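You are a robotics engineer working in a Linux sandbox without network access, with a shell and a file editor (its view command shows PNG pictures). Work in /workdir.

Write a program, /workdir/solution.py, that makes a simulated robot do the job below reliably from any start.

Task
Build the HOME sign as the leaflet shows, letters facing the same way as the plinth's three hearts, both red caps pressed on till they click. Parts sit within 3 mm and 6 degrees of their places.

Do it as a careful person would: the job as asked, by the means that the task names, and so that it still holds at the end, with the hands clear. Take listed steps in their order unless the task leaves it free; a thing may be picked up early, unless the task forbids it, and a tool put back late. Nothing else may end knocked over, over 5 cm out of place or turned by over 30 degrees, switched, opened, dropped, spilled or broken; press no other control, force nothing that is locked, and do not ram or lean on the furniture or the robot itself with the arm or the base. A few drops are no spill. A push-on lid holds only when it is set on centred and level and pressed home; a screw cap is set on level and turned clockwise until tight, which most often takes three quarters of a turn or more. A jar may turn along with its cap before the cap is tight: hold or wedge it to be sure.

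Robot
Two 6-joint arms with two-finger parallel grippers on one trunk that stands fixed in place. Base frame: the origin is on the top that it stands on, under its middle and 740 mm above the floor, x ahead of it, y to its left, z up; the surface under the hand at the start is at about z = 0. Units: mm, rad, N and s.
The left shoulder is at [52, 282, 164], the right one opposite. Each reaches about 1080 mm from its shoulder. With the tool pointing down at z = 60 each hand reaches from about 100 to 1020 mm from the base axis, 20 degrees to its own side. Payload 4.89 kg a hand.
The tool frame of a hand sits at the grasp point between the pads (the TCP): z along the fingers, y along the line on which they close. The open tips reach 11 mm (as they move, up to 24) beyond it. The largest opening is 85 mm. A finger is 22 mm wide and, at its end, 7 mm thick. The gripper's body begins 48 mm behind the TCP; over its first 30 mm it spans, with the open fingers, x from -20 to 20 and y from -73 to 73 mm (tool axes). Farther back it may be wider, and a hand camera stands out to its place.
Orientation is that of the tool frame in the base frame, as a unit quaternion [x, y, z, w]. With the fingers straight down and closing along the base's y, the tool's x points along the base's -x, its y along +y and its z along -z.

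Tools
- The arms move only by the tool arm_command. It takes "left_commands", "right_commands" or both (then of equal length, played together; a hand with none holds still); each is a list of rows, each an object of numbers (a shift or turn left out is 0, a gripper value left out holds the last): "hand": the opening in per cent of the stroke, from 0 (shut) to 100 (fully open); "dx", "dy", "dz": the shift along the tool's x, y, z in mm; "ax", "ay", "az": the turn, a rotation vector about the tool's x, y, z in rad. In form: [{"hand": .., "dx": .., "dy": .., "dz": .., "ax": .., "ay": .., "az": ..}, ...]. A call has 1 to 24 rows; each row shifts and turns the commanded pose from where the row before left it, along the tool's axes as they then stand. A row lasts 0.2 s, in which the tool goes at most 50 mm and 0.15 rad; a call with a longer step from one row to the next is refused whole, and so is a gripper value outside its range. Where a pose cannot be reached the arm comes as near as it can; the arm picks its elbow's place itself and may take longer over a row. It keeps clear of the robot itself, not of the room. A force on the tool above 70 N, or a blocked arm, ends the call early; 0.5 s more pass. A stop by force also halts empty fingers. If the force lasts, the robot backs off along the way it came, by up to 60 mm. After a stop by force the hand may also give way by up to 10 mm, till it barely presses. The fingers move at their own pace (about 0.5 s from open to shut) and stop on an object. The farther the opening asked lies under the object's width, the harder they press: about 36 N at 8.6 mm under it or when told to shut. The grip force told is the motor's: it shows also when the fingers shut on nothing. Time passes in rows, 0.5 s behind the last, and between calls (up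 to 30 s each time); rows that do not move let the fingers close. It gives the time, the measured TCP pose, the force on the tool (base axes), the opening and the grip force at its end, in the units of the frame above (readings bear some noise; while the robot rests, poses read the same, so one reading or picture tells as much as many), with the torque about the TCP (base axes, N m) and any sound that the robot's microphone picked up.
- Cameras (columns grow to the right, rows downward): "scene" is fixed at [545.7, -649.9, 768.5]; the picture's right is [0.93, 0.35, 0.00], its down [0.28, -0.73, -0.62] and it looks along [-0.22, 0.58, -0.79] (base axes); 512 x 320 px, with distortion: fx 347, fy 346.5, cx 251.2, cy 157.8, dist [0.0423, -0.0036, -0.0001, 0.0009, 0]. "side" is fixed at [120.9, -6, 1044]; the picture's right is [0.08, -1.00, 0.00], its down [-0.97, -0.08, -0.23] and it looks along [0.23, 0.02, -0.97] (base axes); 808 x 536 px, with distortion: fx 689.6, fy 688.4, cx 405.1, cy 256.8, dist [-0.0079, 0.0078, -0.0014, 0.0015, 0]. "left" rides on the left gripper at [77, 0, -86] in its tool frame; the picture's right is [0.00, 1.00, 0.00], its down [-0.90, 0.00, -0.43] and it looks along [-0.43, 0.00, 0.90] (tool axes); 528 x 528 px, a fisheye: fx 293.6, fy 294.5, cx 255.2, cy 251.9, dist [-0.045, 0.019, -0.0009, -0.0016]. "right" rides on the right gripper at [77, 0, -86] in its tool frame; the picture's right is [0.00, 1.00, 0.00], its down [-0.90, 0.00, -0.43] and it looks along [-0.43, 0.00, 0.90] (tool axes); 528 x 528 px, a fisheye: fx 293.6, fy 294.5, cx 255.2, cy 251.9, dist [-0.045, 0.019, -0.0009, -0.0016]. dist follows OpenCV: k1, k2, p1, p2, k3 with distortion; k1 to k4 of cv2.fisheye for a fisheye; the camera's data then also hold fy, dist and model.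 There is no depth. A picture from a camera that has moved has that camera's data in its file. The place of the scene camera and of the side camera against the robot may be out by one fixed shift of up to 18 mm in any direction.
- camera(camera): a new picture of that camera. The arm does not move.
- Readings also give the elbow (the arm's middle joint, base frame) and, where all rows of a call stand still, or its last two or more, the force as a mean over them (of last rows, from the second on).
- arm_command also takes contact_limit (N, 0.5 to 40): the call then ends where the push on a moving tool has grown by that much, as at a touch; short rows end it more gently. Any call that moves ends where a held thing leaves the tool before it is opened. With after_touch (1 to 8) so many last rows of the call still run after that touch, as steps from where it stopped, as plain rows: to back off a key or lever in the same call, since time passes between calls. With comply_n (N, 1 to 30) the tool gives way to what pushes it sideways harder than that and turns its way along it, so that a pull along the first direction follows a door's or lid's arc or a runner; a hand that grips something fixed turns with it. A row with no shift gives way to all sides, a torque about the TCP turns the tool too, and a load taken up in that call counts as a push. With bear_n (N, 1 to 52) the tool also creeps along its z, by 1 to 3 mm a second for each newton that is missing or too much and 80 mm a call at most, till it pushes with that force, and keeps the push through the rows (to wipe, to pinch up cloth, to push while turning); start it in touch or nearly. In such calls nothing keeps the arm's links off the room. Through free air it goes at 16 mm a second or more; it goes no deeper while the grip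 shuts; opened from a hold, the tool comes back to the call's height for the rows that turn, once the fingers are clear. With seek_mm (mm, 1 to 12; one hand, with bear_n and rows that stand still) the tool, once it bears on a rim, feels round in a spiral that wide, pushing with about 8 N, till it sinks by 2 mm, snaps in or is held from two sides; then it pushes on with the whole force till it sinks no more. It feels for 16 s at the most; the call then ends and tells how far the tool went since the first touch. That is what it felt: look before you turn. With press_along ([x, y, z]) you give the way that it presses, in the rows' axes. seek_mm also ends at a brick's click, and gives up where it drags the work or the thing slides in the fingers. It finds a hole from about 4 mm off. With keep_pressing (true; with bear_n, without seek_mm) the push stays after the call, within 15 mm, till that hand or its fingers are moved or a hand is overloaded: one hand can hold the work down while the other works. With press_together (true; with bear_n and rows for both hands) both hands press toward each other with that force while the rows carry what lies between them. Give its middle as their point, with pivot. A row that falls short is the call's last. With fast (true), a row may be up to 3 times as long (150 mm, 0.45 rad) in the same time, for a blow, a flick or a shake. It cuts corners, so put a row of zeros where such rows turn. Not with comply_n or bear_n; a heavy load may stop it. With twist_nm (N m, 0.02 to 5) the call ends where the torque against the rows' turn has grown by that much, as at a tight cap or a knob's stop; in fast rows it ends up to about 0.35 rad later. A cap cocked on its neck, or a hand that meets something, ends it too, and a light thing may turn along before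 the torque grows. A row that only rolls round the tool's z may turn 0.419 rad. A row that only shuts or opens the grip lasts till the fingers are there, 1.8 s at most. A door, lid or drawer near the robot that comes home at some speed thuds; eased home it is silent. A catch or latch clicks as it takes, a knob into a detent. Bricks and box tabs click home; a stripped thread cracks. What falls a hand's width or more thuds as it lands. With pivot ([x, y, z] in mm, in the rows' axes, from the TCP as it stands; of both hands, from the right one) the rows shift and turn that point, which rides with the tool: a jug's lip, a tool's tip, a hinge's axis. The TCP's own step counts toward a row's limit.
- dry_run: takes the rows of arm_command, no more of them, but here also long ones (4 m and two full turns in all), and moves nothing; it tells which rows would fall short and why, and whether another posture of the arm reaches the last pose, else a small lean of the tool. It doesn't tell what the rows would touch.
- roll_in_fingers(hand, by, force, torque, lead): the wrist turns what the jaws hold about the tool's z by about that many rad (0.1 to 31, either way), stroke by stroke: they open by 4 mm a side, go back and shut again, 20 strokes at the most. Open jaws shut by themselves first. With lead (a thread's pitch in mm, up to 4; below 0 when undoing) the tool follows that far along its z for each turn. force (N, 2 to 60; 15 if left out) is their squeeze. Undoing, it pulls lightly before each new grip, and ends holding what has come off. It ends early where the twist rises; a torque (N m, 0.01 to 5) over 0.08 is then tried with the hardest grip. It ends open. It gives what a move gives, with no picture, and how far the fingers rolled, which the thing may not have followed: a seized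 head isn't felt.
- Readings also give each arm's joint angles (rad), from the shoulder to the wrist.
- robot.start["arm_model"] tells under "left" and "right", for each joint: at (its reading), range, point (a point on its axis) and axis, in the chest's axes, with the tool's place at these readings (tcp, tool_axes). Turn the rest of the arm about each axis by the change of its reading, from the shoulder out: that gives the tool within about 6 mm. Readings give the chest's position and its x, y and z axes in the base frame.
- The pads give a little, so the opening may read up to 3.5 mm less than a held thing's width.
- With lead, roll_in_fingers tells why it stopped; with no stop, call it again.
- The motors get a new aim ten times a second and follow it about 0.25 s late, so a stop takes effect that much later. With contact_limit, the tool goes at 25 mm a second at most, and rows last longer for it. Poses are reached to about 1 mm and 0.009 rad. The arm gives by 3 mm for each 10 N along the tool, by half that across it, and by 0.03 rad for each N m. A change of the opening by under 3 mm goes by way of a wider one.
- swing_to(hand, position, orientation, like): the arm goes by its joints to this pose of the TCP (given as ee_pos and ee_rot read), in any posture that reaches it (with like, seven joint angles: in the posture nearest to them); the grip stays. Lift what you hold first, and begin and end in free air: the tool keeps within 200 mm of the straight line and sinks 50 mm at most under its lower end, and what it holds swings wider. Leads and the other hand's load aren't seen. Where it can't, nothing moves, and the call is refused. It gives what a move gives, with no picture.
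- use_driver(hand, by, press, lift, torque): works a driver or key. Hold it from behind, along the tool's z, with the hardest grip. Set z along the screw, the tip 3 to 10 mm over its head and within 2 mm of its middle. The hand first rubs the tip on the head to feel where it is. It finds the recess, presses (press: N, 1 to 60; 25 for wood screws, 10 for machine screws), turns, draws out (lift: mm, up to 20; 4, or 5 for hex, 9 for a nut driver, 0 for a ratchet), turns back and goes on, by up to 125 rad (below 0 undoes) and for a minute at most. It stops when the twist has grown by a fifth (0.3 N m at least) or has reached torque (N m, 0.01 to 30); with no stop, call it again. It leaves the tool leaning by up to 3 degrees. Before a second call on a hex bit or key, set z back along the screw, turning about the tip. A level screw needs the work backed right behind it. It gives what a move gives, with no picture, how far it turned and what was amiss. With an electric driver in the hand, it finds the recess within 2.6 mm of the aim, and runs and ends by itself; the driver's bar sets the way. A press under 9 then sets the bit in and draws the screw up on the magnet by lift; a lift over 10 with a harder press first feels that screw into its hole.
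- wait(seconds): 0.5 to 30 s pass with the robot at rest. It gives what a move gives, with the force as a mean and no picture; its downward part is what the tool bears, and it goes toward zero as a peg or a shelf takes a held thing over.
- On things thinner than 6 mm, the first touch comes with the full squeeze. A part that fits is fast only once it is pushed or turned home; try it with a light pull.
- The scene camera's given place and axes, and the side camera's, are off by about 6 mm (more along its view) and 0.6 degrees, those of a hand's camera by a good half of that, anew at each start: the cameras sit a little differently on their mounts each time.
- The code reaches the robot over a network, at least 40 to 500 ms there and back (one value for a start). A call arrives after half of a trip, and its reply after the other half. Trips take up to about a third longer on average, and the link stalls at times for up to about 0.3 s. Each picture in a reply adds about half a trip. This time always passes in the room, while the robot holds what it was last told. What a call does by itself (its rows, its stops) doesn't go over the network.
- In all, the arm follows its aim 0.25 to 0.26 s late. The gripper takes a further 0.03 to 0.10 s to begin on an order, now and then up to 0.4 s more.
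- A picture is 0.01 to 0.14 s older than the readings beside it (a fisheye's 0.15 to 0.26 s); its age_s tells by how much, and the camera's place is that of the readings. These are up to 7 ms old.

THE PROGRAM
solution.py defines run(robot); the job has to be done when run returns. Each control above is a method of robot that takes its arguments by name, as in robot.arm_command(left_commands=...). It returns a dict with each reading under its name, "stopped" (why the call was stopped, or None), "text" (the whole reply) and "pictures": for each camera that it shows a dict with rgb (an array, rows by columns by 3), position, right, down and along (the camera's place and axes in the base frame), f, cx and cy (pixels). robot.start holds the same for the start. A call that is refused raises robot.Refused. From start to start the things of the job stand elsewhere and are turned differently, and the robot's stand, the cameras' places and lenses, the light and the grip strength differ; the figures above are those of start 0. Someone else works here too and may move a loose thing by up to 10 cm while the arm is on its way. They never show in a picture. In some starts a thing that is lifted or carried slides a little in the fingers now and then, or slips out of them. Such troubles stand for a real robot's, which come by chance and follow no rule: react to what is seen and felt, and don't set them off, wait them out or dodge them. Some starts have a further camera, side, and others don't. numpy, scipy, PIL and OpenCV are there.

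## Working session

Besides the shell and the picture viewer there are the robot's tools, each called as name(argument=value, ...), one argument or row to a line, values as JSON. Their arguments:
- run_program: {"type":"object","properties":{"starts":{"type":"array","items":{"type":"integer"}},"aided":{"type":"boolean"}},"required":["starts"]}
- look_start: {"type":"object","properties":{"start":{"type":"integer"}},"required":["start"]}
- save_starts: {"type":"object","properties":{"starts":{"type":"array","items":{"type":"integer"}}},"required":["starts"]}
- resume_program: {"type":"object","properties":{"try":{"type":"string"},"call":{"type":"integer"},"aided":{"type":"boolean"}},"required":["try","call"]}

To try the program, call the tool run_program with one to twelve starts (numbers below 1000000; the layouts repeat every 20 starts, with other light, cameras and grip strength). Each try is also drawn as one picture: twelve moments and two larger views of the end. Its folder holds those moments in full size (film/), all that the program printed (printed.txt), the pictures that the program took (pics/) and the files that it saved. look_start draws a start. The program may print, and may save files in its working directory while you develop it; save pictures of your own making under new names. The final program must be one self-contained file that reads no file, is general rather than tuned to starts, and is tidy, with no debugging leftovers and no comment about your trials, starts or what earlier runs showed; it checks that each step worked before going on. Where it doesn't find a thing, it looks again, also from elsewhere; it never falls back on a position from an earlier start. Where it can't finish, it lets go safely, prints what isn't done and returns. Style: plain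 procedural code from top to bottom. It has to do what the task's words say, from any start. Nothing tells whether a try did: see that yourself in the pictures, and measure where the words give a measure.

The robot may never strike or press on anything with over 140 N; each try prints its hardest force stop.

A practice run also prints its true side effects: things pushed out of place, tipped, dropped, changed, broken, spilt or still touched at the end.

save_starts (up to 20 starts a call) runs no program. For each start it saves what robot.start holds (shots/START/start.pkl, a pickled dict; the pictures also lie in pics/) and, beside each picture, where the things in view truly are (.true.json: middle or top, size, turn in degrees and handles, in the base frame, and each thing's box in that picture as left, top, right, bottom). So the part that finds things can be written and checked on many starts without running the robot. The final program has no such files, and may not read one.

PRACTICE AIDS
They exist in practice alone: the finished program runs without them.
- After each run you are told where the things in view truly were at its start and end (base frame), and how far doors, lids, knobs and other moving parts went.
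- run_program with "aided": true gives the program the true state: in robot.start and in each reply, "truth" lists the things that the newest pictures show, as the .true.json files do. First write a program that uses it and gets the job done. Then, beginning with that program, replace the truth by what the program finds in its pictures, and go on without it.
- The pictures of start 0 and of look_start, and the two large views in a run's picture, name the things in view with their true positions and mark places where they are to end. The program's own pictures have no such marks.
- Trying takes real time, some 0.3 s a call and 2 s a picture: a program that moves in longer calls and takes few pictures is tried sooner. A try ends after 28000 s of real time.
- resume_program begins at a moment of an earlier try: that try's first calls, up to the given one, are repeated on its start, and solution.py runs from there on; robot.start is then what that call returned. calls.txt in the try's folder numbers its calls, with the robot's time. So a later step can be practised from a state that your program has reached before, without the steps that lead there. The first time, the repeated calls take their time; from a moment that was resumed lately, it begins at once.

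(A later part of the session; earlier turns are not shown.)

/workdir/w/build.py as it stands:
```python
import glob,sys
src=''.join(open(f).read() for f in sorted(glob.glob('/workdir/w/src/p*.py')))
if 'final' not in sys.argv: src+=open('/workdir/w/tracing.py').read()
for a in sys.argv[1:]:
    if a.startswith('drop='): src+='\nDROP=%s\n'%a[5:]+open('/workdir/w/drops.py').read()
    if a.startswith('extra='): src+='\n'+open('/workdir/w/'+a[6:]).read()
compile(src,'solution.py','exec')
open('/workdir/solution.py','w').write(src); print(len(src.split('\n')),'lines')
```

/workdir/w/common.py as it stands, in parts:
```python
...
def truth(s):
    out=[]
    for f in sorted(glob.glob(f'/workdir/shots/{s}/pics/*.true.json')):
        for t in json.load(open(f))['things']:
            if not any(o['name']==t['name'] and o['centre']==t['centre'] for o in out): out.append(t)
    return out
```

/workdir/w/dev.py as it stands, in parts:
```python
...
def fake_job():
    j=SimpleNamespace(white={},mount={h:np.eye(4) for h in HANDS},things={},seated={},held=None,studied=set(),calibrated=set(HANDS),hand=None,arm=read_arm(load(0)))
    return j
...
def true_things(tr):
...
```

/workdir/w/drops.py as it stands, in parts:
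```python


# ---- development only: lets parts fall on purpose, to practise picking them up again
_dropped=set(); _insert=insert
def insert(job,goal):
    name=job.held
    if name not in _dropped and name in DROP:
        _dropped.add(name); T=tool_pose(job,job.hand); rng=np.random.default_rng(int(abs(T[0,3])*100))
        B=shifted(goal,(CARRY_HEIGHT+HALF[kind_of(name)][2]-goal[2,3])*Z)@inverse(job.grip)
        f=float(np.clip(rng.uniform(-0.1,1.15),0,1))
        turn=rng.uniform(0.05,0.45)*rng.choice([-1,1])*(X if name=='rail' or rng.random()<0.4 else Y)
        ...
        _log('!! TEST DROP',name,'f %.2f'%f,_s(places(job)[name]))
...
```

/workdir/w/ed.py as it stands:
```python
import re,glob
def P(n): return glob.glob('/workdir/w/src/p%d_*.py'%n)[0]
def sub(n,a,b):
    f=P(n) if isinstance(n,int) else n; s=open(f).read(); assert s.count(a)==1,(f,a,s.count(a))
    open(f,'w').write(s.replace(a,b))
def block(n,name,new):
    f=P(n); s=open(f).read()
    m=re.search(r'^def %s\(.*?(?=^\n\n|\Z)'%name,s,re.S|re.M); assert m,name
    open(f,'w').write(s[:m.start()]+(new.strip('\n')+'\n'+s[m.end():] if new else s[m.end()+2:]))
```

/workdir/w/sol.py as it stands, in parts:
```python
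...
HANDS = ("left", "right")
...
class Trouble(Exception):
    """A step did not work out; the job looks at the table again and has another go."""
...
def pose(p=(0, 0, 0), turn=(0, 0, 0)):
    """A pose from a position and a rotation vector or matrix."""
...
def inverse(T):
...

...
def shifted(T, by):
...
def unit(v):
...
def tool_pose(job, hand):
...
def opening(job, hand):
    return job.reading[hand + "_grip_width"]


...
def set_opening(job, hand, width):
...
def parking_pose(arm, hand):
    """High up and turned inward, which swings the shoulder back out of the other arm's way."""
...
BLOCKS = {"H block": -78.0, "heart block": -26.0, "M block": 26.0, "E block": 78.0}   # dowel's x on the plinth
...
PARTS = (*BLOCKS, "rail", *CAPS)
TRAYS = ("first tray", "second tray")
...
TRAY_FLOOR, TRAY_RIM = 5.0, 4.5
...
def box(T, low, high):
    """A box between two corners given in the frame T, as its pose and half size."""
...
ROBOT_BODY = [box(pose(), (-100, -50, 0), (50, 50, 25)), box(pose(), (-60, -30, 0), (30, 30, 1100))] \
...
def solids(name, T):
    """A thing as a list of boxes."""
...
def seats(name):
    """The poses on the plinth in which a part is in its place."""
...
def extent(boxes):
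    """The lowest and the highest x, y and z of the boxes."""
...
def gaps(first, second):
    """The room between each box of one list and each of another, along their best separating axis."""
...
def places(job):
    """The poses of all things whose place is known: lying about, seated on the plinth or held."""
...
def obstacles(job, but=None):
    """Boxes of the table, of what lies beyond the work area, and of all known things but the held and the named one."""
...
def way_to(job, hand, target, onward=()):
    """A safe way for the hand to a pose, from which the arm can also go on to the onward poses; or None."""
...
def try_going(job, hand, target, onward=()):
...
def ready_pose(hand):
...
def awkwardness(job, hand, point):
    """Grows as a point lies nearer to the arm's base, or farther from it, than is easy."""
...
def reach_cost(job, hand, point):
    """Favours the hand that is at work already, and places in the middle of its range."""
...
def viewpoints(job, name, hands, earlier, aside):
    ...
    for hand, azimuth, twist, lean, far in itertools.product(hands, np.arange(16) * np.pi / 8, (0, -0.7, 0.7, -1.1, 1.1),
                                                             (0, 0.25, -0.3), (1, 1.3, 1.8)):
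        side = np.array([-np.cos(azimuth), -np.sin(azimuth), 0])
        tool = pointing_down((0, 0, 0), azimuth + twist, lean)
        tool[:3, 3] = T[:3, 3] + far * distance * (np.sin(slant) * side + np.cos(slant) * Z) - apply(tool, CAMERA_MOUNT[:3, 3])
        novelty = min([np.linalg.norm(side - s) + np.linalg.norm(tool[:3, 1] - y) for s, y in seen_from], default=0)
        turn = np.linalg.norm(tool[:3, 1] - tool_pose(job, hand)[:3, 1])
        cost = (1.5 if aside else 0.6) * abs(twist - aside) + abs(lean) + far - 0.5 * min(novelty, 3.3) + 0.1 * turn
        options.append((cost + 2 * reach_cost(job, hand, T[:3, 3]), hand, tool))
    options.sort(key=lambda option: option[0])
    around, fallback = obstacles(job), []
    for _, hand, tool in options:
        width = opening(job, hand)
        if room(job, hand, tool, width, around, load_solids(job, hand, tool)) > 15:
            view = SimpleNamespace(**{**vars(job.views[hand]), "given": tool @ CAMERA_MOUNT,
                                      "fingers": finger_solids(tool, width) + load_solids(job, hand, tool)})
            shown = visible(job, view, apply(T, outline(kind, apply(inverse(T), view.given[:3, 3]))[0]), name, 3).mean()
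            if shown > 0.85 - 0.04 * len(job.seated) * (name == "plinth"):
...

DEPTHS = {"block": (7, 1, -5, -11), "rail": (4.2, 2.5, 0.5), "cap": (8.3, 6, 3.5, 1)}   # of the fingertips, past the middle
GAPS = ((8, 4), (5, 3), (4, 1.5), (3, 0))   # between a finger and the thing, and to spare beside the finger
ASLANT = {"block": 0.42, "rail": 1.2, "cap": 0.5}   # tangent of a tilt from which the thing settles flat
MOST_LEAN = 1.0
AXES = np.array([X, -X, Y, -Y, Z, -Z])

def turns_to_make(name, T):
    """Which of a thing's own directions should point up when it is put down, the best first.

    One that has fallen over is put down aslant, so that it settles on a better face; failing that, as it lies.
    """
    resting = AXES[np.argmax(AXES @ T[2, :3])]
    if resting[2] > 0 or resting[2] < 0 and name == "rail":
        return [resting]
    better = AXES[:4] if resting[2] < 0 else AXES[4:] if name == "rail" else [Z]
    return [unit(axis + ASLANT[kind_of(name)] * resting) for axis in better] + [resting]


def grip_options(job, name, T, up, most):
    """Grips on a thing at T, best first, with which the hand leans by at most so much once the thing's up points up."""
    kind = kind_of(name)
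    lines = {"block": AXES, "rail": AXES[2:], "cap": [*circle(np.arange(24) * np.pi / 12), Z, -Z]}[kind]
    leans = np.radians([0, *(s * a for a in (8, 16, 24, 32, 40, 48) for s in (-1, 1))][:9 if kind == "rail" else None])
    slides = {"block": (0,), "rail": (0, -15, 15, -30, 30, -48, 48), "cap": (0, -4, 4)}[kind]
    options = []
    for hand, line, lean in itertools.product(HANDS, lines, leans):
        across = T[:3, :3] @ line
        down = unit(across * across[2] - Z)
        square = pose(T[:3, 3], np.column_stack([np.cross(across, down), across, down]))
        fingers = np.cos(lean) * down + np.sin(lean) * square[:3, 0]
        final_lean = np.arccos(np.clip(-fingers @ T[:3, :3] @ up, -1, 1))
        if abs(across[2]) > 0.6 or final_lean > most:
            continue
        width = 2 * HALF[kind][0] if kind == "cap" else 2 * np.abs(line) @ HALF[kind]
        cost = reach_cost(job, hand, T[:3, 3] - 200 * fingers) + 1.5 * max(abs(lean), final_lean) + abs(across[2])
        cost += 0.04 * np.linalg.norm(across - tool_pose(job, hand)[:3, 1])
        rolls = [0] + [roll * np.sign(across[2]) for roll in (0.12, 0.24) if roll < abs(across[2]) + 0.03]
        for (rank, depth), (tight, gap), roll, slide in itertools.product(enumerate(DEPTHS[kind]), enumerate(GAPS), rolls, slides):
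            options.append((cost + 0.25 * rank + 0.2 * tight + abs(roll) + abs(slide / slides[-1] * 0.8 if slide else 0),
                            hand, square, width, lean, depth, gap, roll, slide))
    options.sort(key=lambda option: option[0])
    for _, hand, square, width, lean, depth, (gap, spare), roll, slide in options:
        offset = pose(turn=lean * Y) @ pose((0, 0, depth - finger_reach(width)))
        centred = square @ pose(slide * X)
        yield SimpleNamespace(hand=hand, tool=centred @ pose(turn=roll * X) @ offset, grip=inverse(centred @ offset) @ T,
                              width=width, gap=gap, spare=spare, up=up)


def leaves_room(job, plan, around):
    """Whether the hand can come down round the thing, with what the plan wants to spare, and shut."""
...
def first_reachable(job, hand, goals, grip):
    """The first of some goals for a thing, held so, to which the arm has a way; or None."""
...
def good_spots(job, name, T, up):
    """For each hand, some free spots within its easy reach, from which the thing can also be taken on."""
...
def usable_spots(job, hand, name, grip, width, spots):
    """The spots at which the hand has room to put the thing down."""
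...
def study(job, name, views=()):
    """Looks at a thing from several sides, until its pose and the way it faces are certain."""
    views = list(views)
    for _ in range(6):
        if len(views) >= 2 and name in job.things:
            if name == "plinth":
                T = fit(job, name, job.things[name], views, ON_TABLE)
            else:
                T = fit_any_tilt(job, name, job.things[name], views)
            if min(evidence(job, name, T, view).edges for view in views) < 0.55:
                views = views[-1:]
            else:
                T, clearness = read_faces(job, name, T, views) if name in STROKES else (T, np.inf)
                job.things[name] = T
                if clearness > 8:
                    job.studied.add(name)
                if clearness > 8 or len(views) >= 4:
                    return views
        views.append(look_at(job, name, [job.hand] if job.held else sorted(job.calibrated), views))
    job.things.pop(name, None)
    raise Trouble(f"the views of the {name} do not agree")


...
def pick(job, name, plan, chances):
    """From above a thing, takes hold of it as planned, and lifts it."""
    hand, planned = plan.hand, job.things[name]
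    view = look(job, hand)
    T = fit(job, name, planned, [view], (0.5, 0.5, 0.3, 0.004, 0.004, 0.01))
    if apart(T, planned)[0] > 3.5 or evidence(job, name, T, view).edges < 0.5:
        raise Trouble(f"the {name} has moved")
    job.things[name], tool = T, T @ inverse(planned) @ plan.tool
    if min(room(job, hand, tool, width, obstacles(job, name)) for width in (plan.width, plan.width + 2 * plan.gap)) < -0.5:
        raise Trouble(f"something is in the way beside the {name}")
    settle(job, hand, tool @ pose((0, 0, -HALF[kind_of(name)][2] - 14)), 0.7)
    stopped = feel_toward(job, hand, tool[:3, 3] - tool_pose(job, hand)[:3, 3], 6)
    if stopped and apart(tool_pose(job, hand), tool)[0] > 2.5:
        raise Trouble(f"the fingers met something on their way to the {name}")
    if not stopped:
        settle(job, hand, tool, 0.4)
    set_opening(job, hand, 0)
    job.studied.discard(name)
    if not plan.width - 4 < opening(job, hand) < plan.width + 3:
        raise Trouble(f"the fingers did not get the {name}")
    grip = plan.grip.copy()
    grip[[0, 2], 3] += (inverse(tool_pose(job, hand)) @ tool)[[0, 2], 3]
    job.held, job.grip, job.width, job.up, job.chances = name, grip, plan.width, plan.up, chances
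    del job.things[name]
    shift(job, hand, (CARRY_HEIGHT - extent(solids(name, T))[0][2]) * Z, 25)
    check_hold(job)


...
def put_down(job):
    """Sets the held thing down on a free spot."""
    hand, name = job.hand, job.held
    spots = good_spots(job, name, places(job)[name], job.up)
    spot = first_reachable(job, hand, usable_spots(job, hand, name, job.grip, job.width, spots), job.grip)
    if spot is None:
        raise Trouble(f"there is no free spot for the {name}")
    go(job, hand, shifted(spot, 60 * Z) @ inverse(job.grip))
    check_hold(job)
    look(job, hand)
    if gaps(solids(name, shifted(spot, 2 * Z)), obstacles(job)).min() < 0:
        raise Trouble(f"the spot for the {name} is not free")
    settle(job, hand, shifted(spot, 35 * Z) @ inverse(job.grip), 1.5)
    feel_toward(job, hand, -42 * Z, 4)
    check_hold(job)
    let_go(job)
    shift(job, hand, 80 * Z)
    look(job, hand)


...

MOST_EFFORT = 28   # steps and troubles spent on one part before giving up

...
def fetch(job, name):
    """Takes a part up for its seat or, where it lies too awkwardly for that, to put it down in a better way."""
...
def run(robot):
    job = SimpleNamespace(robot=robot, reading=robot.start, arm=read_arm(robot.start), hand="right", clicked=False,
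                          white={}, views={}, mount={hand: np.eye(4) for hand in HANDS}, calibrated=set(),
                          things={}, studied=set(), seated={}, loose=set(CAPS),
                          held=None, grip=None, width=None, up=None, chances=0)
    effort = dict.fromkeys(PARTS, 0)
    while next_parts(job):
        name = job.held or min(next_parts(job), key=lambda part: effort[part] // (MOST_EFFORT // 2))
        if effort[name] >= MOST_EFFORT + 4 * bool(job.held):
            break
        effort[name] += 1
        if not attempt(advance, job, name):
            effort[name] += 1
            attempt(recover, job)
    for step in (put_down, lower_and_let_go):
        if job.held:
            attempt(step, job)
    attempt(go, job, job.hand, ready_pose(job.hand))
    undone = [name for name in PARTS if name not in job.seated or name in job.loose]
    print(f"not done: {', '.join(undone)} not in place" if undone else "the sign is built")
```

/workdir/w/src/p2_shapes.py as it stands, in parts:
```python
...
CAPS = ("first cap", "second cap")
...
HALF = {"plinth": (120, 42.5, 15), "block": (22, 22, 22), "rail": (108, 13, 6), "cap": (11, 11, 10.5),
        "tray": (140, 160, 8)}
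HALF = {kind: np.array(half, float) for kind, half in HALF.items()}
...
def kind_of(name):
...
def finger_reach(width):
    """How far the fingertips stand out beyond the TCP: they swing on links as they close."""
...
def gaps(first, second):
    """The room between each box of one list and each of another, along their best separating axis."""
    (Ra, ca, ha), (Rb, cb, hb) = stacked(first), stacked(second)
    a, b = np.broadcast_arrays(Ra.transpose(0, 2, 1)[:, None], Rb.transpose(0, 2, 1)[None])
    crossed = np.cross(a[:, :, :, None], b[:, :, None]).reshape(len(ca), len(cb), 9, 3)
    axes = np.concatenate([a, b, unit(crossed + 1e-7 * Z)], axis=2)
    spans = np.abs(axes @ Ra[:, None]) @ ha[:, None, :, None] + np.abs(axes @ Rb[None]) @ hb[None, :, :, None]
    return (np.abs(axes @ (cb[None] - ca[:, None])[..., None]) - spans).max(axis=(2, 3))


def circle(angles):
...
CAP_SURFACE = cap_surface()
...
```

```bash
cd /workdir/w; cat > e.py <<'E'
from ed import *
sub(5,'''        options.append((cost + 2 * reach_cost(job, hand, T[:3, 3]), hand, tool))
''','''        if novelty > 0.5 or not earlier:
            options.append((cost + 2 * reach_cost(job, hand, T[:3, 3]), hand, tool))
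''')
sub(5,'''"cap": (8.3, 6, 3.5, 1)}''','''"cap": (8.3, 6, 4, 2)}''')
sub(5,'''ASLANT = {"block": 0.42, "rail": 1.2, "cap": 0.5}   # tangent of a tilt from which the thing settles flat
''','''ASLANT = {"block": 0.42, "rail": 1.2}   # tangent of a tilt from which the thing settles flat
CAP_TILTS = (0.46, 0.64, 1.55)   # at which a cap may be let go: to settle upright, or at least on its side
''')
block(5,'turns_to_make','''
def turns_to_make(name, T):
    """Which of a thing's own directions should point up when it is put down, the best first.

    One that has fallen over is put down aslant, so that it settles on a better face; failing that, as it lies.
    """
    up = T[2, :3]
    resting = AXES[np.argmax(AXES @ up)]
    if resting[2] > 0 or resting[2] < 0 and name == "rail":
        return [resting]
    if name in CAPS:
        sides = [unit(up * (1, 1, 0))] if up[2] > -0.97 else AXES[:4]
        return [np.cos(a) * Z + np.sin(a) * side for a in CAP_TILTS if a < np.arccos(up[2]) - 0.15 for side in sides] + [up]
    better = AXES[:4] if resting[2] < 0 else AXES[4:] if name == "rail" else [Z]
    return [unit(axis + ASLANT[kind_of(name)] * resting) for axis in better] + [resting]
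''')
block(5,'grip_options','''
def closing_lines(name, T):
    """The lines, in its own frame, along which a thing can be gripped, and what speaks against each."""
    if name not in CAPS:
        return [(line, 0) for line in (AXES[2:] if name == "rail" else AXES)]
    ring = circle(np.arange(24) * np.pi / 12)
    skew = ring @ T[:3, :3] if T[2, 2] < 0.7 else []   # a fallen cap can at least be moved by its dome and rim
    return [(line, 0) for line in (*ring, Z, -Z)] + [(line, 1) for line in skew]


def grip_options(job, name, T, up, most):
    """Grips on a thing at T, best first, with which the hand leans by at most so much once the thing's up points up."""
    kind = kind_of(name)
    shape = CAP_SURFACE if kind == "cap" else AXES * HALF[kind]
    leans = np.radians([0, *(s * a for a in (8, 16, 24, 32, 40, 48) for s in (-1, 1))][:9 if kind == "rail" else None])
    options = []
    for hand, (line, cost), lean in itertools.product(HANDS, closing_lines(name, T), leans):
        across, width = T[:3, :3] @ line, np.ptp(shape @ line)
        down = unit(across * across[2] - Z)
        middle = T[:3, 3] + ((shape @ line).max() - width / 2) * across
        square = pose(middle, np.column_stack([np.cross(across, down), across, down]))
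        fingers = np.cos(lean) * down + np.sin(lean) * square[:3, 0]
        final_lean = np.arccos(np.clip(-fingers @ T[:3, :3] @ up, -1, 1))
        if abs(across[2]) > 0.6 or final_lean > most:
            continue
        cost += reach_cost(job, hand, middle - 200 * fingers) + 1.5 * max(abs(lean), final_lean) + abs(across[2])
        cost += 0.04 * np.linalg.norm(across - tool_pose(job, hand)[:3, 1])
        rolls = [0] + [roll * np.sign(across[2]) for roll in (0.12, 0.24) if roll < abs(across[2]) + 0.03]
        for (rank, depth), (tight, gap), roll, slide in itertools.product(enumerate(DEPTHS[kind]), enumerate(GAPS), rolls, SLIDES[kind]):
            options.append((cost + 0.25 * rank + 0.2 * tight + abs(roll) + 0.8 * abs(slide) / SLIDES[kind][-1],
                            hand, square, width, lean, depth, gap, roll, slide))
    options.sort(key=lambda option: option[0])
    for _, hand, square, width, lean, depth, (gap, spare), roll, slide in options:
        offset = pose(turn=lean * Y) @ pose((slide * (kind != "rail"), 0, depth - finger_reach(width)))
        centred = square @ pose(slide * (kind == "rail") * X)
        yield SimpleNamespace(hand=hand, tool=centred @ pose(turn=roll * X) @ offset, grip=inverse(centred @ offset) @ T,
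                              width=width, gap=gap, spare=spare, up=up)
''')
sub(5,'''GAPS = ((8, 4)''','''SLIDES = {"block": (0, -9, 9), "rail": (0, -15, 15, -30, 30, -48, 48), "cap": (0, -4, 4)}   # of the fingers, sideways
GAPS = ((8, 4)''')
sub(6,'''    for _ in range(6):
        if len(views) >= 2 and name in job.things:''','''    for attempt in range(7):
        if len(views) >= 2 and name in job.things:''')
sub(6,'''for view in views) < 0.55:
                views = views[-1:]''','''for view in views) < (0.8 if name in CAPS and attempt < 5 else 0.55):
                views = views[-1:]''')
sub(6,'''    if not plan.width - 4 < opening(job, hand) < plan.width + 3:
        raise Trouble(f"the fingers did not get the {name}")''','''    if not plan.width - 6.5 < opening(job, hand) < plan.width + 3:
        set_opening(job, hand, plan.width + 2 * plan.gap)
        raise Trouble(f"the fingers did not get the {name}")''')
sub(6,'''    job.held, job.grip, job.width, job.up, job.chances = name, grip, plan.width, plan.up, chances
''','''    job.held, job.grip, job.width, job.chances = name, grip, min(plan.width, opening(job, hand) + 2), chances
    job.ups = [plan.up, turns_to_make(name, T)[-1]]
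''')
sub(6,'''    spots = good_spots(job, name, places(job)[name], job.up)
    spot = first_reachable(job, hand, usable_spots(job, hand, name, job.grip, job.width, spots), job.grip)
    if spot is None:
        raise Trouble(f"there is no free spot for the {name}")
''','''    for up in job.ups:
        spots = good_spots(job, name, places(job)[name], up)
        spot = first_reachable(job, hand, usable_spots(job, hand, name, job.grip, job.width, spots), job.grip)
        if spot is not None:
            break
    else:
        raise Trouble(f"there is no free spot for the {name}")
''')
sub(7,'up=None, chances=0','ups=[], chances=0')
sub(7,'MOST_EFFORT = 28 ','MOST_EFFORT = 56 ')
sub(7,'effort[part] // (MOST_EFFORT // 2)','effort[part] // (MOST_EFFORT // 4)')
E
python3 e.py; grep -n "job.up\b" src/*
```

```text
(no output)
```

```bash
cd /workdir/w; grep -c "closing_lines" src/p5_plan.py; cat > e.py <<'E'
from ed import *
block(5,'free_spots','''
def free_spots(job, name, T, up):
    """Poses with room all round, the nearest first, in which a thing that is now at T could stand with up pointing up."""
    around, turned = obstacles(job, name) + ROBOT_BODY, Rotation.align_vectors([Z], [up])[0].as_matrix()
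    low, high = extent(solids(name, pose(turn=turned)))
    cells = [np.array([x, y, floor]) for x in range(200, 600, 40) for y in range(-560, 561, 40) for floor in (0, TRAY_FLOOR)]
    for cell in sorted(cells, key=lambda cell: np.linalg.norm(cell - T[:3, 3] * (1, 1, 0))):
        for yaw in np.arange(8) * np.pi / 4 if np.linalg.norm((cell - T[:3, 3])[:2]) > 30 else ():
            frame = pose(cell - low[2] * Z, yaw * Z)
            if gaps([box(frame, low + (-28, -28, 1), high + (28, 28, 0))], around).min() > 0:
                yield frame @ pose(turn=turned)
''')
block(5,'good_spots','''
def good_spots(job, name, T, up):
    """For each hand, some free spots within its easy reach, from which the thing can also be taken on."""
    around, spots = obstacles(job, name), {hand: [] for hand in HANDS}
    for spot in free_spots(job, name, T, up):
        hands = [hand for hand in HANDS if len(spots[hand]) < 64 and awkwardness(job, hand, spot[:3, 3]) < 0.3]
        onward = itertools.islice(grip_options(job, name, spot, turns_to_make(name, spot)[0], MOST_LEAN), 250)
        if hands and (np.abs(up).max() < 1 or up[2] > 0 or any(leaves_room(job, plan, around) for plan in onward)):
            for hand in hands:
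                spots[hand].append(spot)
    return spots
''')
E
python3 e.py; cat > t5.py <<'E'
from dev import *
import sol
from common import truth
kind=sys.argv[1]; seed=int(sys.argv[2]); against='against' in sys.argv
only=[int(a) for a in sys.argv[3:] if a.isdigit()]
def set_tool(job,h,T,w=85):
    job.reading.update({h+'_ee_pos':T[:3,3],h+'_ee_rot':Rotation.from_matrix(T[:3,:3]).as_quat(),h+'_grip_width':w})
sol.rehearse=lambda *a:'ok'
def follow(job,h,poses,step=0): set_tool(job,h,poses[-1],opening(job,h))
sol.follow=follow
sol.set_opening=lambda job,h,w: job.reading.update({h+'_grip_width':w})
sol.study=lambda job,n,*a: job.studied.add(n)
def pick(job,name,plan,chances):
    job.ups=[plan.up,turns_to_make(name,job.things[name])[-1]]
    set_tool(job,plan.hand,shifted(plan.tool,130*Z),plan.width); job.held,job.grip,job.width,job.chances=name,plan.grip,plan.width,chances; del job.things[name]
    job.log.append('%s%s%.0f'%('SEAT ' if chances else '',plan.hand[0],np.degrees(np.arccos(-plan.tool[2,2]))))
sol.pick=pick
def low(name,R): return -(CAP_SURFACE@R[2,:3]).min() if 'cap' in name else np.abs(R[2,:3])@HALF[kind_of(name)]
def free(job,name,T):
    B=solids(name,T) if 'cap' not in name else [(pose(T[:3,3]),np.array([10.5,10.5,low(name,T)]))]
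    return gaps(B,obstacles(job)+ROBOT_BODY).min()>0
bad=0;n=0
for s in only or range(20):
    rng=np.random.default_rng(seed*100+s)
    job=fake_job(); job.reading={}; job.hand='right'; job.log=[]; job.loose=set()
    set_tool(job,'right',ready_pose('right')); set_tool(job,'left',parking_pose(job.arm,'left'))
    job.things=true_things(truth(s))
    name={'block':list(BLOCKS)[rng.integers(4)],'cap':CAPS[0],'rail':'rail'}[kind]
    for m in PARTS[:PARTS.index(name)]: job.things.pop(m,None); job.seated[m]=seats(m)[0]
    if name not in job.things or 'plinth' not in job.things or 'leaflet' not in job.things: continue
    home=job.things.pop(name)[:3,3]
    turns={'block':[0*X,0*X,X*np.pi/2,-X*np.pi/2,Y*np.pi/2,-Y*np.pi/2,X*np.pi],'cap':[X*np.radians(a) for a in (0,90,90,103,129,154,180)],'rail':[0*X,X*np.pi/2]}[kind]; turn=turns[rng.integers(len(turns))]
    while True:
        R=pose(turn=rng.uniform(0,6.3)*Z)@pose(turn=turn); f=rng.uniform(0,1)**(1 if against else 2)
        p=(1-f)*home+f*job.things['plinth'][:3,3]+rng.normal(size=3)*50
        ok=False
        for fl in (0,5):
            p[2]=fl+low(name,R)+0.01; T=pose(p,R[:3,:3])
            if free(job,name,T): ok=True; break
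        if ok and against:
            d=circle(rng.uniform(0,6.3,1))[0]; ok=False
            for k in range(100):
                if not free(job,name,shifted(T,d)): ok=True; break
                T=shifted(T,d)
        if ok: break
    job.things[name]=T; t=time.time(); res="?"
    near=min(((gaps(solids(name,T),solids(m,P)[m in TRAYS:]).min(),m) for m,P in places(job).items() if m!=name))
    try:
        for k in range(6):
            fetch(job,name)
            if job.chances: res='ok'; break
            for up in job.ups:
                spots=good_spots(job,name,places(job)[name],up)
                spot=first_reachable(job,job.hand,usable_spots(job,job.hand,name,job.grip,job.width,spots),job.grip)
                if spot is not None: break
                job.log[-1]+='(fallback)'
            else: raise Trouble('no spot')
            job.log[-1]+='>%.0f'%(np.degrees(np.arccos(-(spot@inverse(job.grip))[2,2])))
            up=spot[2,:3]; ax=AXES[np.argmax(AXES@up)] if kind!='rail' or abs(up[2])<0.5 else np.sign(up[2])*Z
            if kind=='cap': ax=Z if up[2]>0.7 else unit(up*(1,1,0)) if up[2]>-0.1 else up
            R=Rotation.align_vectors([Z],[spot[:3,:3]@ax])[0].as_matrix()@spot[:3,:3]
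            fl=spot[2,3]-np.abs(up)@HALF[kind]
            P=pose((*spot[:2,3],fl+low(name,R)),R)
            if kind=='cap': P=P@pose(turn=-np.arctan2(P[2,0],P[2,1])*Z)
            job.things[name]=P; job.held=None; set_tool(job,job.hand,ready_pose(job.hand))
    except Trouble as e: res=str(e)
    n+=1; bad+=res!='ok'
    if res!='ok' or 'v' in sys.argv or len(job.log)>3: print(s,name,T[:3,3].round(),np.degrees(turn).round(),'near %.0f %s:'%near,res,' '.join(job.log),'%.0fs'%(time.time()-t),flush=True)
print(kind,seed,'bad',bad,'of',n)
E
(timeout 560 python3 t5.py cap 1 v > o1.txt 2>&1 &) ; timeout 560 python3 t5.py cap 2 against v > o2.txt 2>&1; sleep 5; cat o1.txt o2.txt
```

```text
2
0 first cap [ 445. -115.   10.] [154.   0.   0.] near 70 plinth: ok r16>49 r32>32 SEAT r0 9s
1 first cap [ 280. -268.   15.] [180.   0.   0.] near -0 second tray: no hand gets a grip on the first cap  179s
2 first cap [ 437. -195.   11.] [90.  0.  0.] near 67 plinth: ok r32>32 SEAT r0 4s
3 first cap [ 335. -218.   11.] [90.  0.  0.] near 55 second tray: ok l32>32 SEAT r0 4s
4 first cap [ 393. -273.   15.] [154.   0.   0.] near 4 second tray: ok r32>37 r17(fallback)>17 r32>32 SEAT r0 120s
5 first cap [ 217. -358.   16.] [129.   0.   0.] near 11 second tray: ok l12>43 l8>45 SEAT l0 61s
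6 first cap [ 422. -277.   15.] [180.   0.   0.] near 31 second tray: ok l40>51 l32>32 SEAT l0 54s
0 first cap [369. -30.  11.] [129.   0.   0.] near -7 plinth: ok r0>0 r48>44 SEAT r0 156s
1 first cap [262. -95.  10.] [180.   0.   0.] near -3 plinth: ok r0>0 l40>51 l16>48 SEAT l0 116s
2 first cap [ 366. -164.   11.] [90.  0.  0.] near -2 plinth: ok r0>0 r18>49 SEAT r0 170s
3 first cap [ 347. -275.   10.] [154.   0.   0.] near -6 second tray: ok r0>0 r32>33 r32>32 SEAT r0 94s
```

```bash
cd /workdir/w; python3 -m cProfile -s cumtime t5.py cap 2 against v 3 2>&1 | head -40 | cut -c1-150
```

```text
3 first cap [ 347. -275.   10.] [154.   0.   0.] near -6 second tray: ok r0>0 r32>33 r32>32 SEAT r0 118s
cap 2 bad 0 of 1
         45837593 function calls (45822887 primitive calls) in 118.951 seconds

   Ordered by: cumulative time

   ncalls  tottime  percall  cumtime  percall filename:lineno(function)
    380/1    0.006    0.000  118.952  118.952 {built-in method builtins.exec}
        1    0.002    0.002  118.952  118.952 t5.py:1(<module>)
        4    0.001    0.000  113.014   28.254 sol.py:1474(fetch)
       12    0.173    0.014  100.410    8.367 sol.py:1451(approach)
    45796    0.350    0.000   87.099    0.002 sol.py:1455(promising)
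    45796    2.677    0.000   86.669    0.002 sol.py:1035(leaves_room)
    92469    0.116    0.000   84.670    0.001 {built-in method builtins.all}
    46908    0.856    0.000   84.314    0.002 sol.py:848(room)
    91644    0.307    0.000   82.849    0.001 sol.py:1038(<genexpr>)
   132395   14.507    0.000   47.824    0.000 sol.py:347(gaps)
  1106699    6.271    0.000   31.867    0.000 sol.py:24(pose)
   284022   11.736    0.000   25.037    0.000 numeric.py:1556(cross)
   583814    7.364    0.000   23.400    0.000 sol.py:251(box)
  1029019   18.291    0.000   18.291    0.000 {Rodrigues}
    40771    0.179    0.000   17.196    0.000 sol.py:308(hand_solids)
       11    0.065    0.006   17.157    1.560 sol.py:1083(good_spots)
    12059    0.856    0.000   16.708    0.001 sol.py:1071(free_spots)
    40771    1.539    0.000   15.156    0.000 sol.py:314(arm_solids)
    46930    3.093    0.000   14.022    0.000 sol.py:93(joints)
    40793    0.663    0.000   12.244    0.000 sol.py:297(finger_solids)
   852066    3.204    0.000   11.461    0.000 numeric.py:1482(moveaxis)
    45808    2.316    0.000   11.339    0.000 sol.py:1006(grip_options)
   199923    2.297    0.000    7.785    0.000 sol.py:54(unit)
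  1704134    4.337    0.000    6.740    0.000 numeric.py:1420(normalize_axis_tuple)
   603495    6.053    0.000    6.053    0.000 {method 'reduce' of 'numpy.ufunc' objects}
   220301    1.773    0.000    5.591    0.000 _linalg.py:2623(norm)
  1107521    4.074    0.000    5.536    0.000 _twodim_base_impl.py:176(eye)
   132395    0.702    0.000    4.907    0.000 _stride_tricks_impl.py:481(broadcast_arrays)
  2366640    4.352    0.000    4.352    0.000 {built-in method numpy.array}
   264946    0.972    0.000    3.693    0.000 sol.py:324(stacked)
   213931    2.657    0.000    3.616    0.000 _stride_tricks_impl.py:340(_broadcast_to)
       56    0.004    0.000    2.386    0.043 __init__.py:1(<module>)
   148426    0.187    0.000    2.161    0.000 {method 'max' of 'numpy.ndarray' objects}
```

```bash
cd /workdir/w; cat > e.py <<'E'
from ed import *
block(0,'pose','''
def pose(p=(0, 0, 0), turn=np.eye(3)):
    """A pose from a position and a rotation vector or matrix."""
    T = np.eye(4)
    turn = np.asarray(turn, float)
    T[:3, :3] = turn if turn.ndim == 2 else cv2.Rodrigues(turn.reshape(3, 1))[0]
    T[:3, 3] = p
    return T
''')
sub(2,'''    crossed = np.cross(a[:, :, :, None], b[:, :, None]).reshape(len(ca), len(cb), 9, 3)
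''','''    crossed = np.cross(a[:, :, :, None], b[:, :, None]).reshape(len(ca), len(cb), 9, 3)
''')
E
python3 e.py; cat > t22.py <<'E'
import sys
sys.argv=['t5','cap','1','v',sys.argv[1]]
src=open('t5.py').read()
src=src.replace("bad=0;n=0","""bad=0;n=0
_fr=sol.first_reachable
def fr(job,hand,goals,grip):
    goals=list(itertools.islice(goals,4)); r=_fr(job,hand,goals,grip); print('  reach',hand,job.held,len(goals),[g[:2,3].round() for g in goals],r is not None); return r
sol.first_reachable=first_reachable=fr
_ap=sol.approach
def ap(job,name,up,most,gf):
    cnt=[0,0]
    def g(p):
        cnt[0]+=1; l=list(itertools.islice(gf(p),4)); cnt[1]+=bool(l); return l
    t=time.time(); r=_ap(job,name,up,most,g); print('approach up',up,'plans with room',cnt,r and (r.gap,r.grip[:3,3]),'%.0fs'%(time.time()-t),flush=True); return r
sol.approach=ap
""")
exec(src)
E
python3 t22.py 1 > o1.txt 2>&1 & python3 t22.py 4 > o2.txt 2>&1; wait; cat o1.txt o2.txt | cut -c1-200 | head -70
```

```text
approach up [0. 0. 1.] plans with room [0, 0] None 0s
approach up [0.44 0.   0.9 ] plans with room [0, 0] None 0s
approach up [-0.44  0.    0.9 ] plans with room [0, 0] None 0s
approach up [0.   0.44 0.9 ] plans with room [0, 0] None 0s
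approach up [ 0.   -0.44  0.9 ] plans with room [0, 0] None 0s
approach up [0.6 0.  0.8] plans with room [0, 0] None 0s
approach up [-0.6  0.   0.8] plans with room [0, 0] None 0s
approach up [0.  0.6 0.8] plans with room [0, 0] None 0s
approach up [ 0.  -0.6  0.8] plans with room [0, 0] None 0s
approach up [1.   0.   0.02] plans with room [45, 0] None 8s
approach up [-1.    0.    0.02] plans with room [0, 0] None 5s
approach up [0.   1.   0.02] plans with room [2, 0] None 3s
approach up [ 0.   -1.    0.02] plans with room [0, 0] None 5s
approach up [ 0.  0. -1.] plans with room [300, 0] None 31s
1 first cap [ 280. -268.   15.] [180.   0.   0.] near -0 second tray: no hand gets a grip on the first cap  133s
cap 1 bad 1 of 1
approach up [0. 0. 1.] plans with room [0, 0] None 0s
approach up [0.   0.44 0.9 ] plans with room [0, 0] None 0s
approach up [0.  0.6 0.8] plans with room [0, 0] None 0s
  reach right None 4 [array([ 400., -480.]), array([ 400., -480.]), array([ 360., -480.]), array([ 560., -400.])] True
approach up [0.   1.   0.02] plans with room [1, 1] (4, array([ 0.  ,  0.  , 20.54])) 2s
  reach right first cap 4 [array([ 400., -480.]), array([ 400., -480.]), array([ 360., -480.]), array([ 560., -400.])] True
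approach up [0. 0. 1.] plans with room [0, 0] None 0s
  reach right None 4 [array([ 400., -520.]), array([ 440., -480.]), array([ 360., -520.]), array([ 440., -520.])] True
approach up [0.   0.44 0.9 ] plans with room [122, 1] (8, array([-4.  ,  0.  , 20.54])) 17s
  reach right first cap 4 [array([ 400., -520.]), array([ 440., -480.]), array([ 360., -520.]), array([ 440., -520.])] False
  reach right first cap 4 [array([ 360., -480.]), array([ 400., -520.]), array([ 400., -520.]), array([ 400., -520.])] True
approach up [0. 0. 1.] plans with room [0, 0] None 0s
  reach right None 4 [array([ 360., -520.]), array([ 360., -520.]), array([ 400., -480.]), array([ 400., -480.])] True
approach up [0.   0.44 0.9 ] plans with room [1, 1] (8, array([ 0.  ,  0.  , 16.23])) 0s
  reach right first cap 4 [array([ 360., -520.]), array([ 360., -520.]), array([ 400., -480.]), array([ 400., -480.])] True
  reach right None 4 [array([318.,  79.]), array([354., -73.]), array([318.,  79.]), array([354., -73.])] True
approach up [0. 0. 1.] plans with room [1, 1] (8, array([ 0.  ,  0.  , 16.23])) 0s
4 first cap [ 393. -273.   15.] [154.   0.   0.] near 4 second tray: ok r32>37 r17(fallback)>17 r32>32 SEAT r0 80s
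cap 1 bad 0 of 1
```

```bash
cd /workdir/w; cat > e.py <<'E'
from ed import *
block(5,'first_reachable','''
def first_reachable(job, hand, goals, grip):
    """The first of some goals for a thing, held so, to which the arm has a way; or None.

    A loaded hand that finds none goes to the free space on its own side, and tries from there.
    """
    goals = list(itertools.islice(goals, 4))
    for _ in range(2):
        for goal in goals:
            tool = goal @ inverse(grip)
            if way_to(job, hand, shifted(tool, 95 * Z), [tool]):
                return goal
        if not (goals and job.held and try_going(job, hand, ready_pose(hand))):
            break
    return None
''')
block(5,'good_spots','''
def good_spots(job, name, T, up):
    """For each hand, some free spots within its easy reach, from which the thing can also be taken on."""
    around, spots = obstacles(job, name), {hand: [] for hand in HANDS}
    stays_fallen = name not in CAPS and np.abs(up).max() == 1 and up[2] <= 0
    for spot in free_spots(job, name, T, up):
        hands = [hand for hand in HANDS if len(spots[hand]) < 64 and awkwardness(job, hand, spot[:3, 3]) < 0.3]
        onward = itertools.islice(grip_options(job, name, spot, turns_to_make(name, spot)[0], MOST_LEAN), 250)
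        if hands and (not stays_fallen or any(leaves_room(job, plan, around) for plan in onward)):
            for hand in hands:
                spots[hand].append(spot)
    return spots
''')
E
python3 e.py; (python3 t5.py cap 2 against v; python3 t5.py rail 2 against v ) > o1.txt 2>&1 & (python3 t5.py block 2 against v; python3 t5.py cap 1 ) > o2.txt 2>&1 & wait; cat o1.txt o2.txt
```

```text
Still running in the background as job /tmp/bash_jobs.1000/68c5cfd375fb (pid 4995).
```

```bash
cd /workdir/w; cat o1.txt o2.txt | cut -c1-170
```

```text
0 first cap [369. -30.  11.] [129.   0.   0.] near -7 plinth: ok r0>0 r48>44 SEAT r0 112s
1 first cap [262. -95.  10.] [180.   0.   0.] near -3 plinth: ok r0>0 l40>51 l16>48 SEAT l0 76s
2 first cap [ 366. -164.   11.] [90.  0.  0.] near -2 plinth: ok r0>0 r18>49 SEAT r0 121s
3 first cap [ 347. -275.   10.] [154.   0.   0.] near -6 second tray: ok r0>0 r32>33 r32>32 SEAT r0 80s
4 first cap [ 395. -120.   11.] [103.   0.   0.] near -2 plinth: ok r0>14 r25>41 SEAT r0 83s
5 first cap [ 339. -270.   15.] [180.   0.   0.] near -5 second tray: ok r0>0 r40>51 r32>32 SEAT r0 69s
6 first cap [ 285. -199.   15.] [180.   0.   0.] near -2 second tray: ok l40>53 r32>32 SEAT r0 41s
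7 first cap [ 346. -234.   11.] [90.  0.  0.] near -0 second tray: ok r8>45 SEAT r0 63s
8 first cap [ 321. -328.   15.] [180.   0.   0.] near -3 second tray: ok l40>53 l32>32 SEAT l0 23s
9 first cap [282.  25.  11.] [90.  0.  0.] near -3 first tray: ok r32>41 SEAT r0 38s
10 first cap [287. -92.  10.] [154.   0.   0.] near 4 plinth: ok r0>0 r32>33 r8>56 SEAT r0 62s
11 first cap [ 250. -304.   11.] [103.   0.   0.] near -1 plinth: ok l0>14 l32>32 SEAT r0 79s
12 first cap [ 361. -340.   16.] [129.   0.   0.] near 0 second tray: ok r12>43 r32>32 SEAT r0 17s
/workdir/w/t5.py:58: RuntimeWarning: invalid value encountered in arccos
  job.log[-1]+='>%.0f'%(np.degrees(np.arccos(-(spot@inverse(job.grip))[2,2])))
13 first cap [ 251. -238.   11.] [129.   0.   0.] near -7 second tray: ok r0>nan l40>52 SEAT l0 87s
14 first cap [ 218. -249.   11.] [0. 0. 0.] near -4 second tray: ok SEAT l0 5s
15 first cap [398. -68.  10.] [180.   0.   0.] near -1 plinth: ok r0>0 l40>51 l16>48 SEAT l0 71s
16 first cap [217. 200.  10.] [180.   0.   0.] near 0 plinth: ok r40>51 r25>41 SEAT r0 40s
17 first cap [ 286. -119.   10.] [180.   0.   0.] near -1 plinth: ok r40>52 r8>45 SEAT r0 79s
18 first cap [ 449. -256.   15.] [180.   0.   0.] near 0 second tray: ok r40>51 r32>32 SEAT r0 18s
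19 first cap [ 533. -138.   11.] [129.   0.   0.] near 2 leaflet: ok r12>43 r32>32 SEAT r0 19s
cap 2 bad 0 of 20
0 rail [ 284. -212.   13.] [90.  0.  0.] near 0 plinth: ok r8>40 SEAT r0 2s
1 rail [ 415. -362.   18.] [90.  0.  0.] near 0 second tray: ok r0>40 SEAT r0 3s
2 rail [ 265. -627.   11.] [0. 0. 0.] near 1 second tray: ok SEAT r0 0s
3 rail [ 209. -180.   13.] [90.  0.  0.] near 0 plinth: ok l8>40 SEAT r0 2s
4 rail [206. -40.  13.] [90.  0.  0.] near 0 second tray: ok r0>40 SEAT r0 3s
5 rail [ 452. -364.   18.] [90.  0.  0.] near 0 second tray: ok r0>40 SEAT r0 2s
6 rail [ 385. -287.   18.] [90.  0.  0.] near 0 second tray: ok r0>40 SEAT r0 2s
7 rail [ 340. -227.    6.] [0. 0. 0.] near 1 second tray: no hand gets a grip on the rail  10s
8 rail [ 364. -105.   13.] [90.  0.  0.] near 0 second tray: ok r0>40 SEAT r0 2s
9 rail [ 173. -288.    6.] [0. 0. 0.] near 1 plinth: ok SEAT l0 0s
10 rail [ 343. -409.   18.] [90.  0.  0.] near 1 second tray: ok r8>40 SEAT r0 2s
11 rail [ 281. -447.   11.] [0. 0. 0.] near 1 second tray: ok SEAT r8 0s
12 rail [ 169. -368.   18.] [90.  0.  0.] near 0 second tray: no hand gets a grip on the rail  15s
13 rail [ 296. -187.   13.] [90.  0.  0.] near 0 plinth: ok r0>40 SEAT r0 3s
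14 rail [ 342. -299.   11.] [0. 0. 0.] near 1 second tray: ok SEAT r0 0s
15 rail [330. -94.  13.] [90.  0.  0.] near 0 plinth: ok r0>40 SEAT r0 3s
16 rail [288. 150.  13.] [90.  0.  0.] near 0 first cap: ok r8>40 SEAT r0 3s
17 rail [ 276. -291.   13.] [90.  0.  0.] near 0 second tray: ok r24>45 SEAT r0 2s
18 rail [ 278. -343.   18.] [90.  0.  0.] near 0 second tray: ok r24>45 SEAT r0 3s
19 rail [146. -56.  13.] [90.  0.  0.] near 0 second cap: ok r0>40 SEAT r0 2s
rail 2 bad 2 of 20
0 H block [344. 262.  27.] [ 0. 90.  0.] near 0 first tray: ok l32>35 SEAT l16 3s
1 heart block [313. 109.  27.] [180.   0.   0.] near 0 first tray: ok r32>35 r16>51 SEAT r0 5s
2 H block [ 516. -194.   22.] [90.  0.  0.] near 1 leaflet: ok r32>35 SEAT r0 3s
3 heart block [452. 168.  27.] [ -0. -90.  -0.] near 1 M block: ok l48>19 SEAT l0 4s
4 M block [260. 301.  27.] [-90.  -0.  -0.] near 0 first tray: ok r32>35 SEAT r0 2s
5 M block [ 427. -112.   22.] [180.   0.   0.] near 1 plinth: ok r16>51 r32>35 SEAT r0 5s
6 M block [325.  32.  22.] [180.   0.   0.] near 0 plinth: ok r16>51 r32>35 SEAT r0 6s
7 H block [389. 152.  27.] [0. 0. 0.] near 0 first tray: ok SEAT r0 0s
8 E block [357. 255.  27.] [180.   0.   0.] near 0 first tray: ok r32>35 r24>43 SEAT r0 6s
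9 M block [ 239. -119.   22.] [0. 0. 0.] near 0 plinth: ok SEAT r8 1s
10 heart block [159. -48.  22.] [ -0. -90.  -0.] near 0 plinth: ok r0>0 l32>35 SEAT l0 12s
11 H block [168. -44.  22.] [-90.  -0.  -0.] near 1 first tray: ok r32>35 SEAT l0 3s
12 H block [222. 164.  27.] [ 0. 90.  0.] near 0 first tray: ok r32>35 SEAT r0 3s
13 H block [354. 173.  22.] [ 0. 90.  0.] near 0 heart block: ok l24>43 SEAT l0 3s
14 H block [ 193. -130.   22.] [0. 0. 0.] near 0 plinth: ok SEAT r8 0s
15 E block [463. 366.  27.] [180.   0.   0.] near 0 first tray: ok l32>35 l32>35 SEAT l0 5s
16 E block [175. 417.  22.] [180.   0.   0.] near 80 plinth: ok r40>27 r32>35 SEAT r0 9s
17 M block [239.  -3.  27.] [180.   0.   0.] near 0 first tray: ok r32>35 r16>51 SEAT r0 4s
18 M block [372.  84.  22.] [180.   0.   0.] near 0 plinth: ok r32>35 r32>35 SEAT r0 4s
19 H block [516. -28.  22.] [ 0. 90.  0.] near 0 leaflet: ok r32>35 SEAT r0 2s
block 2 bad 0 of 20
1 first cap [ 280. -268.   15.] [180.   0.   0.] near -0 second tray: ok r0>0 l40>51 l8>45 SEAT l0 92s
7 first cap [ 308. -262.   16.] [129.   0.   0.] near -2 second tray: ok r0>0 r16>24 l32>32 SEAT l0 149s
11 first cap [ 117. -272.   11.] [90.  0.  0.] near 0 plinth: no hand gets a grip on the first cap  141s
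14 first cap [ 195. -219.   10.] [154.   0.   0.] near 12 plinth: ok l1>13 l32>37 r32>32 SEAT r0 50s
cap 1 bad 1 of 20
```

```bash
cd /workdir; python3 w/build.py
```

```text
1680 lines
```

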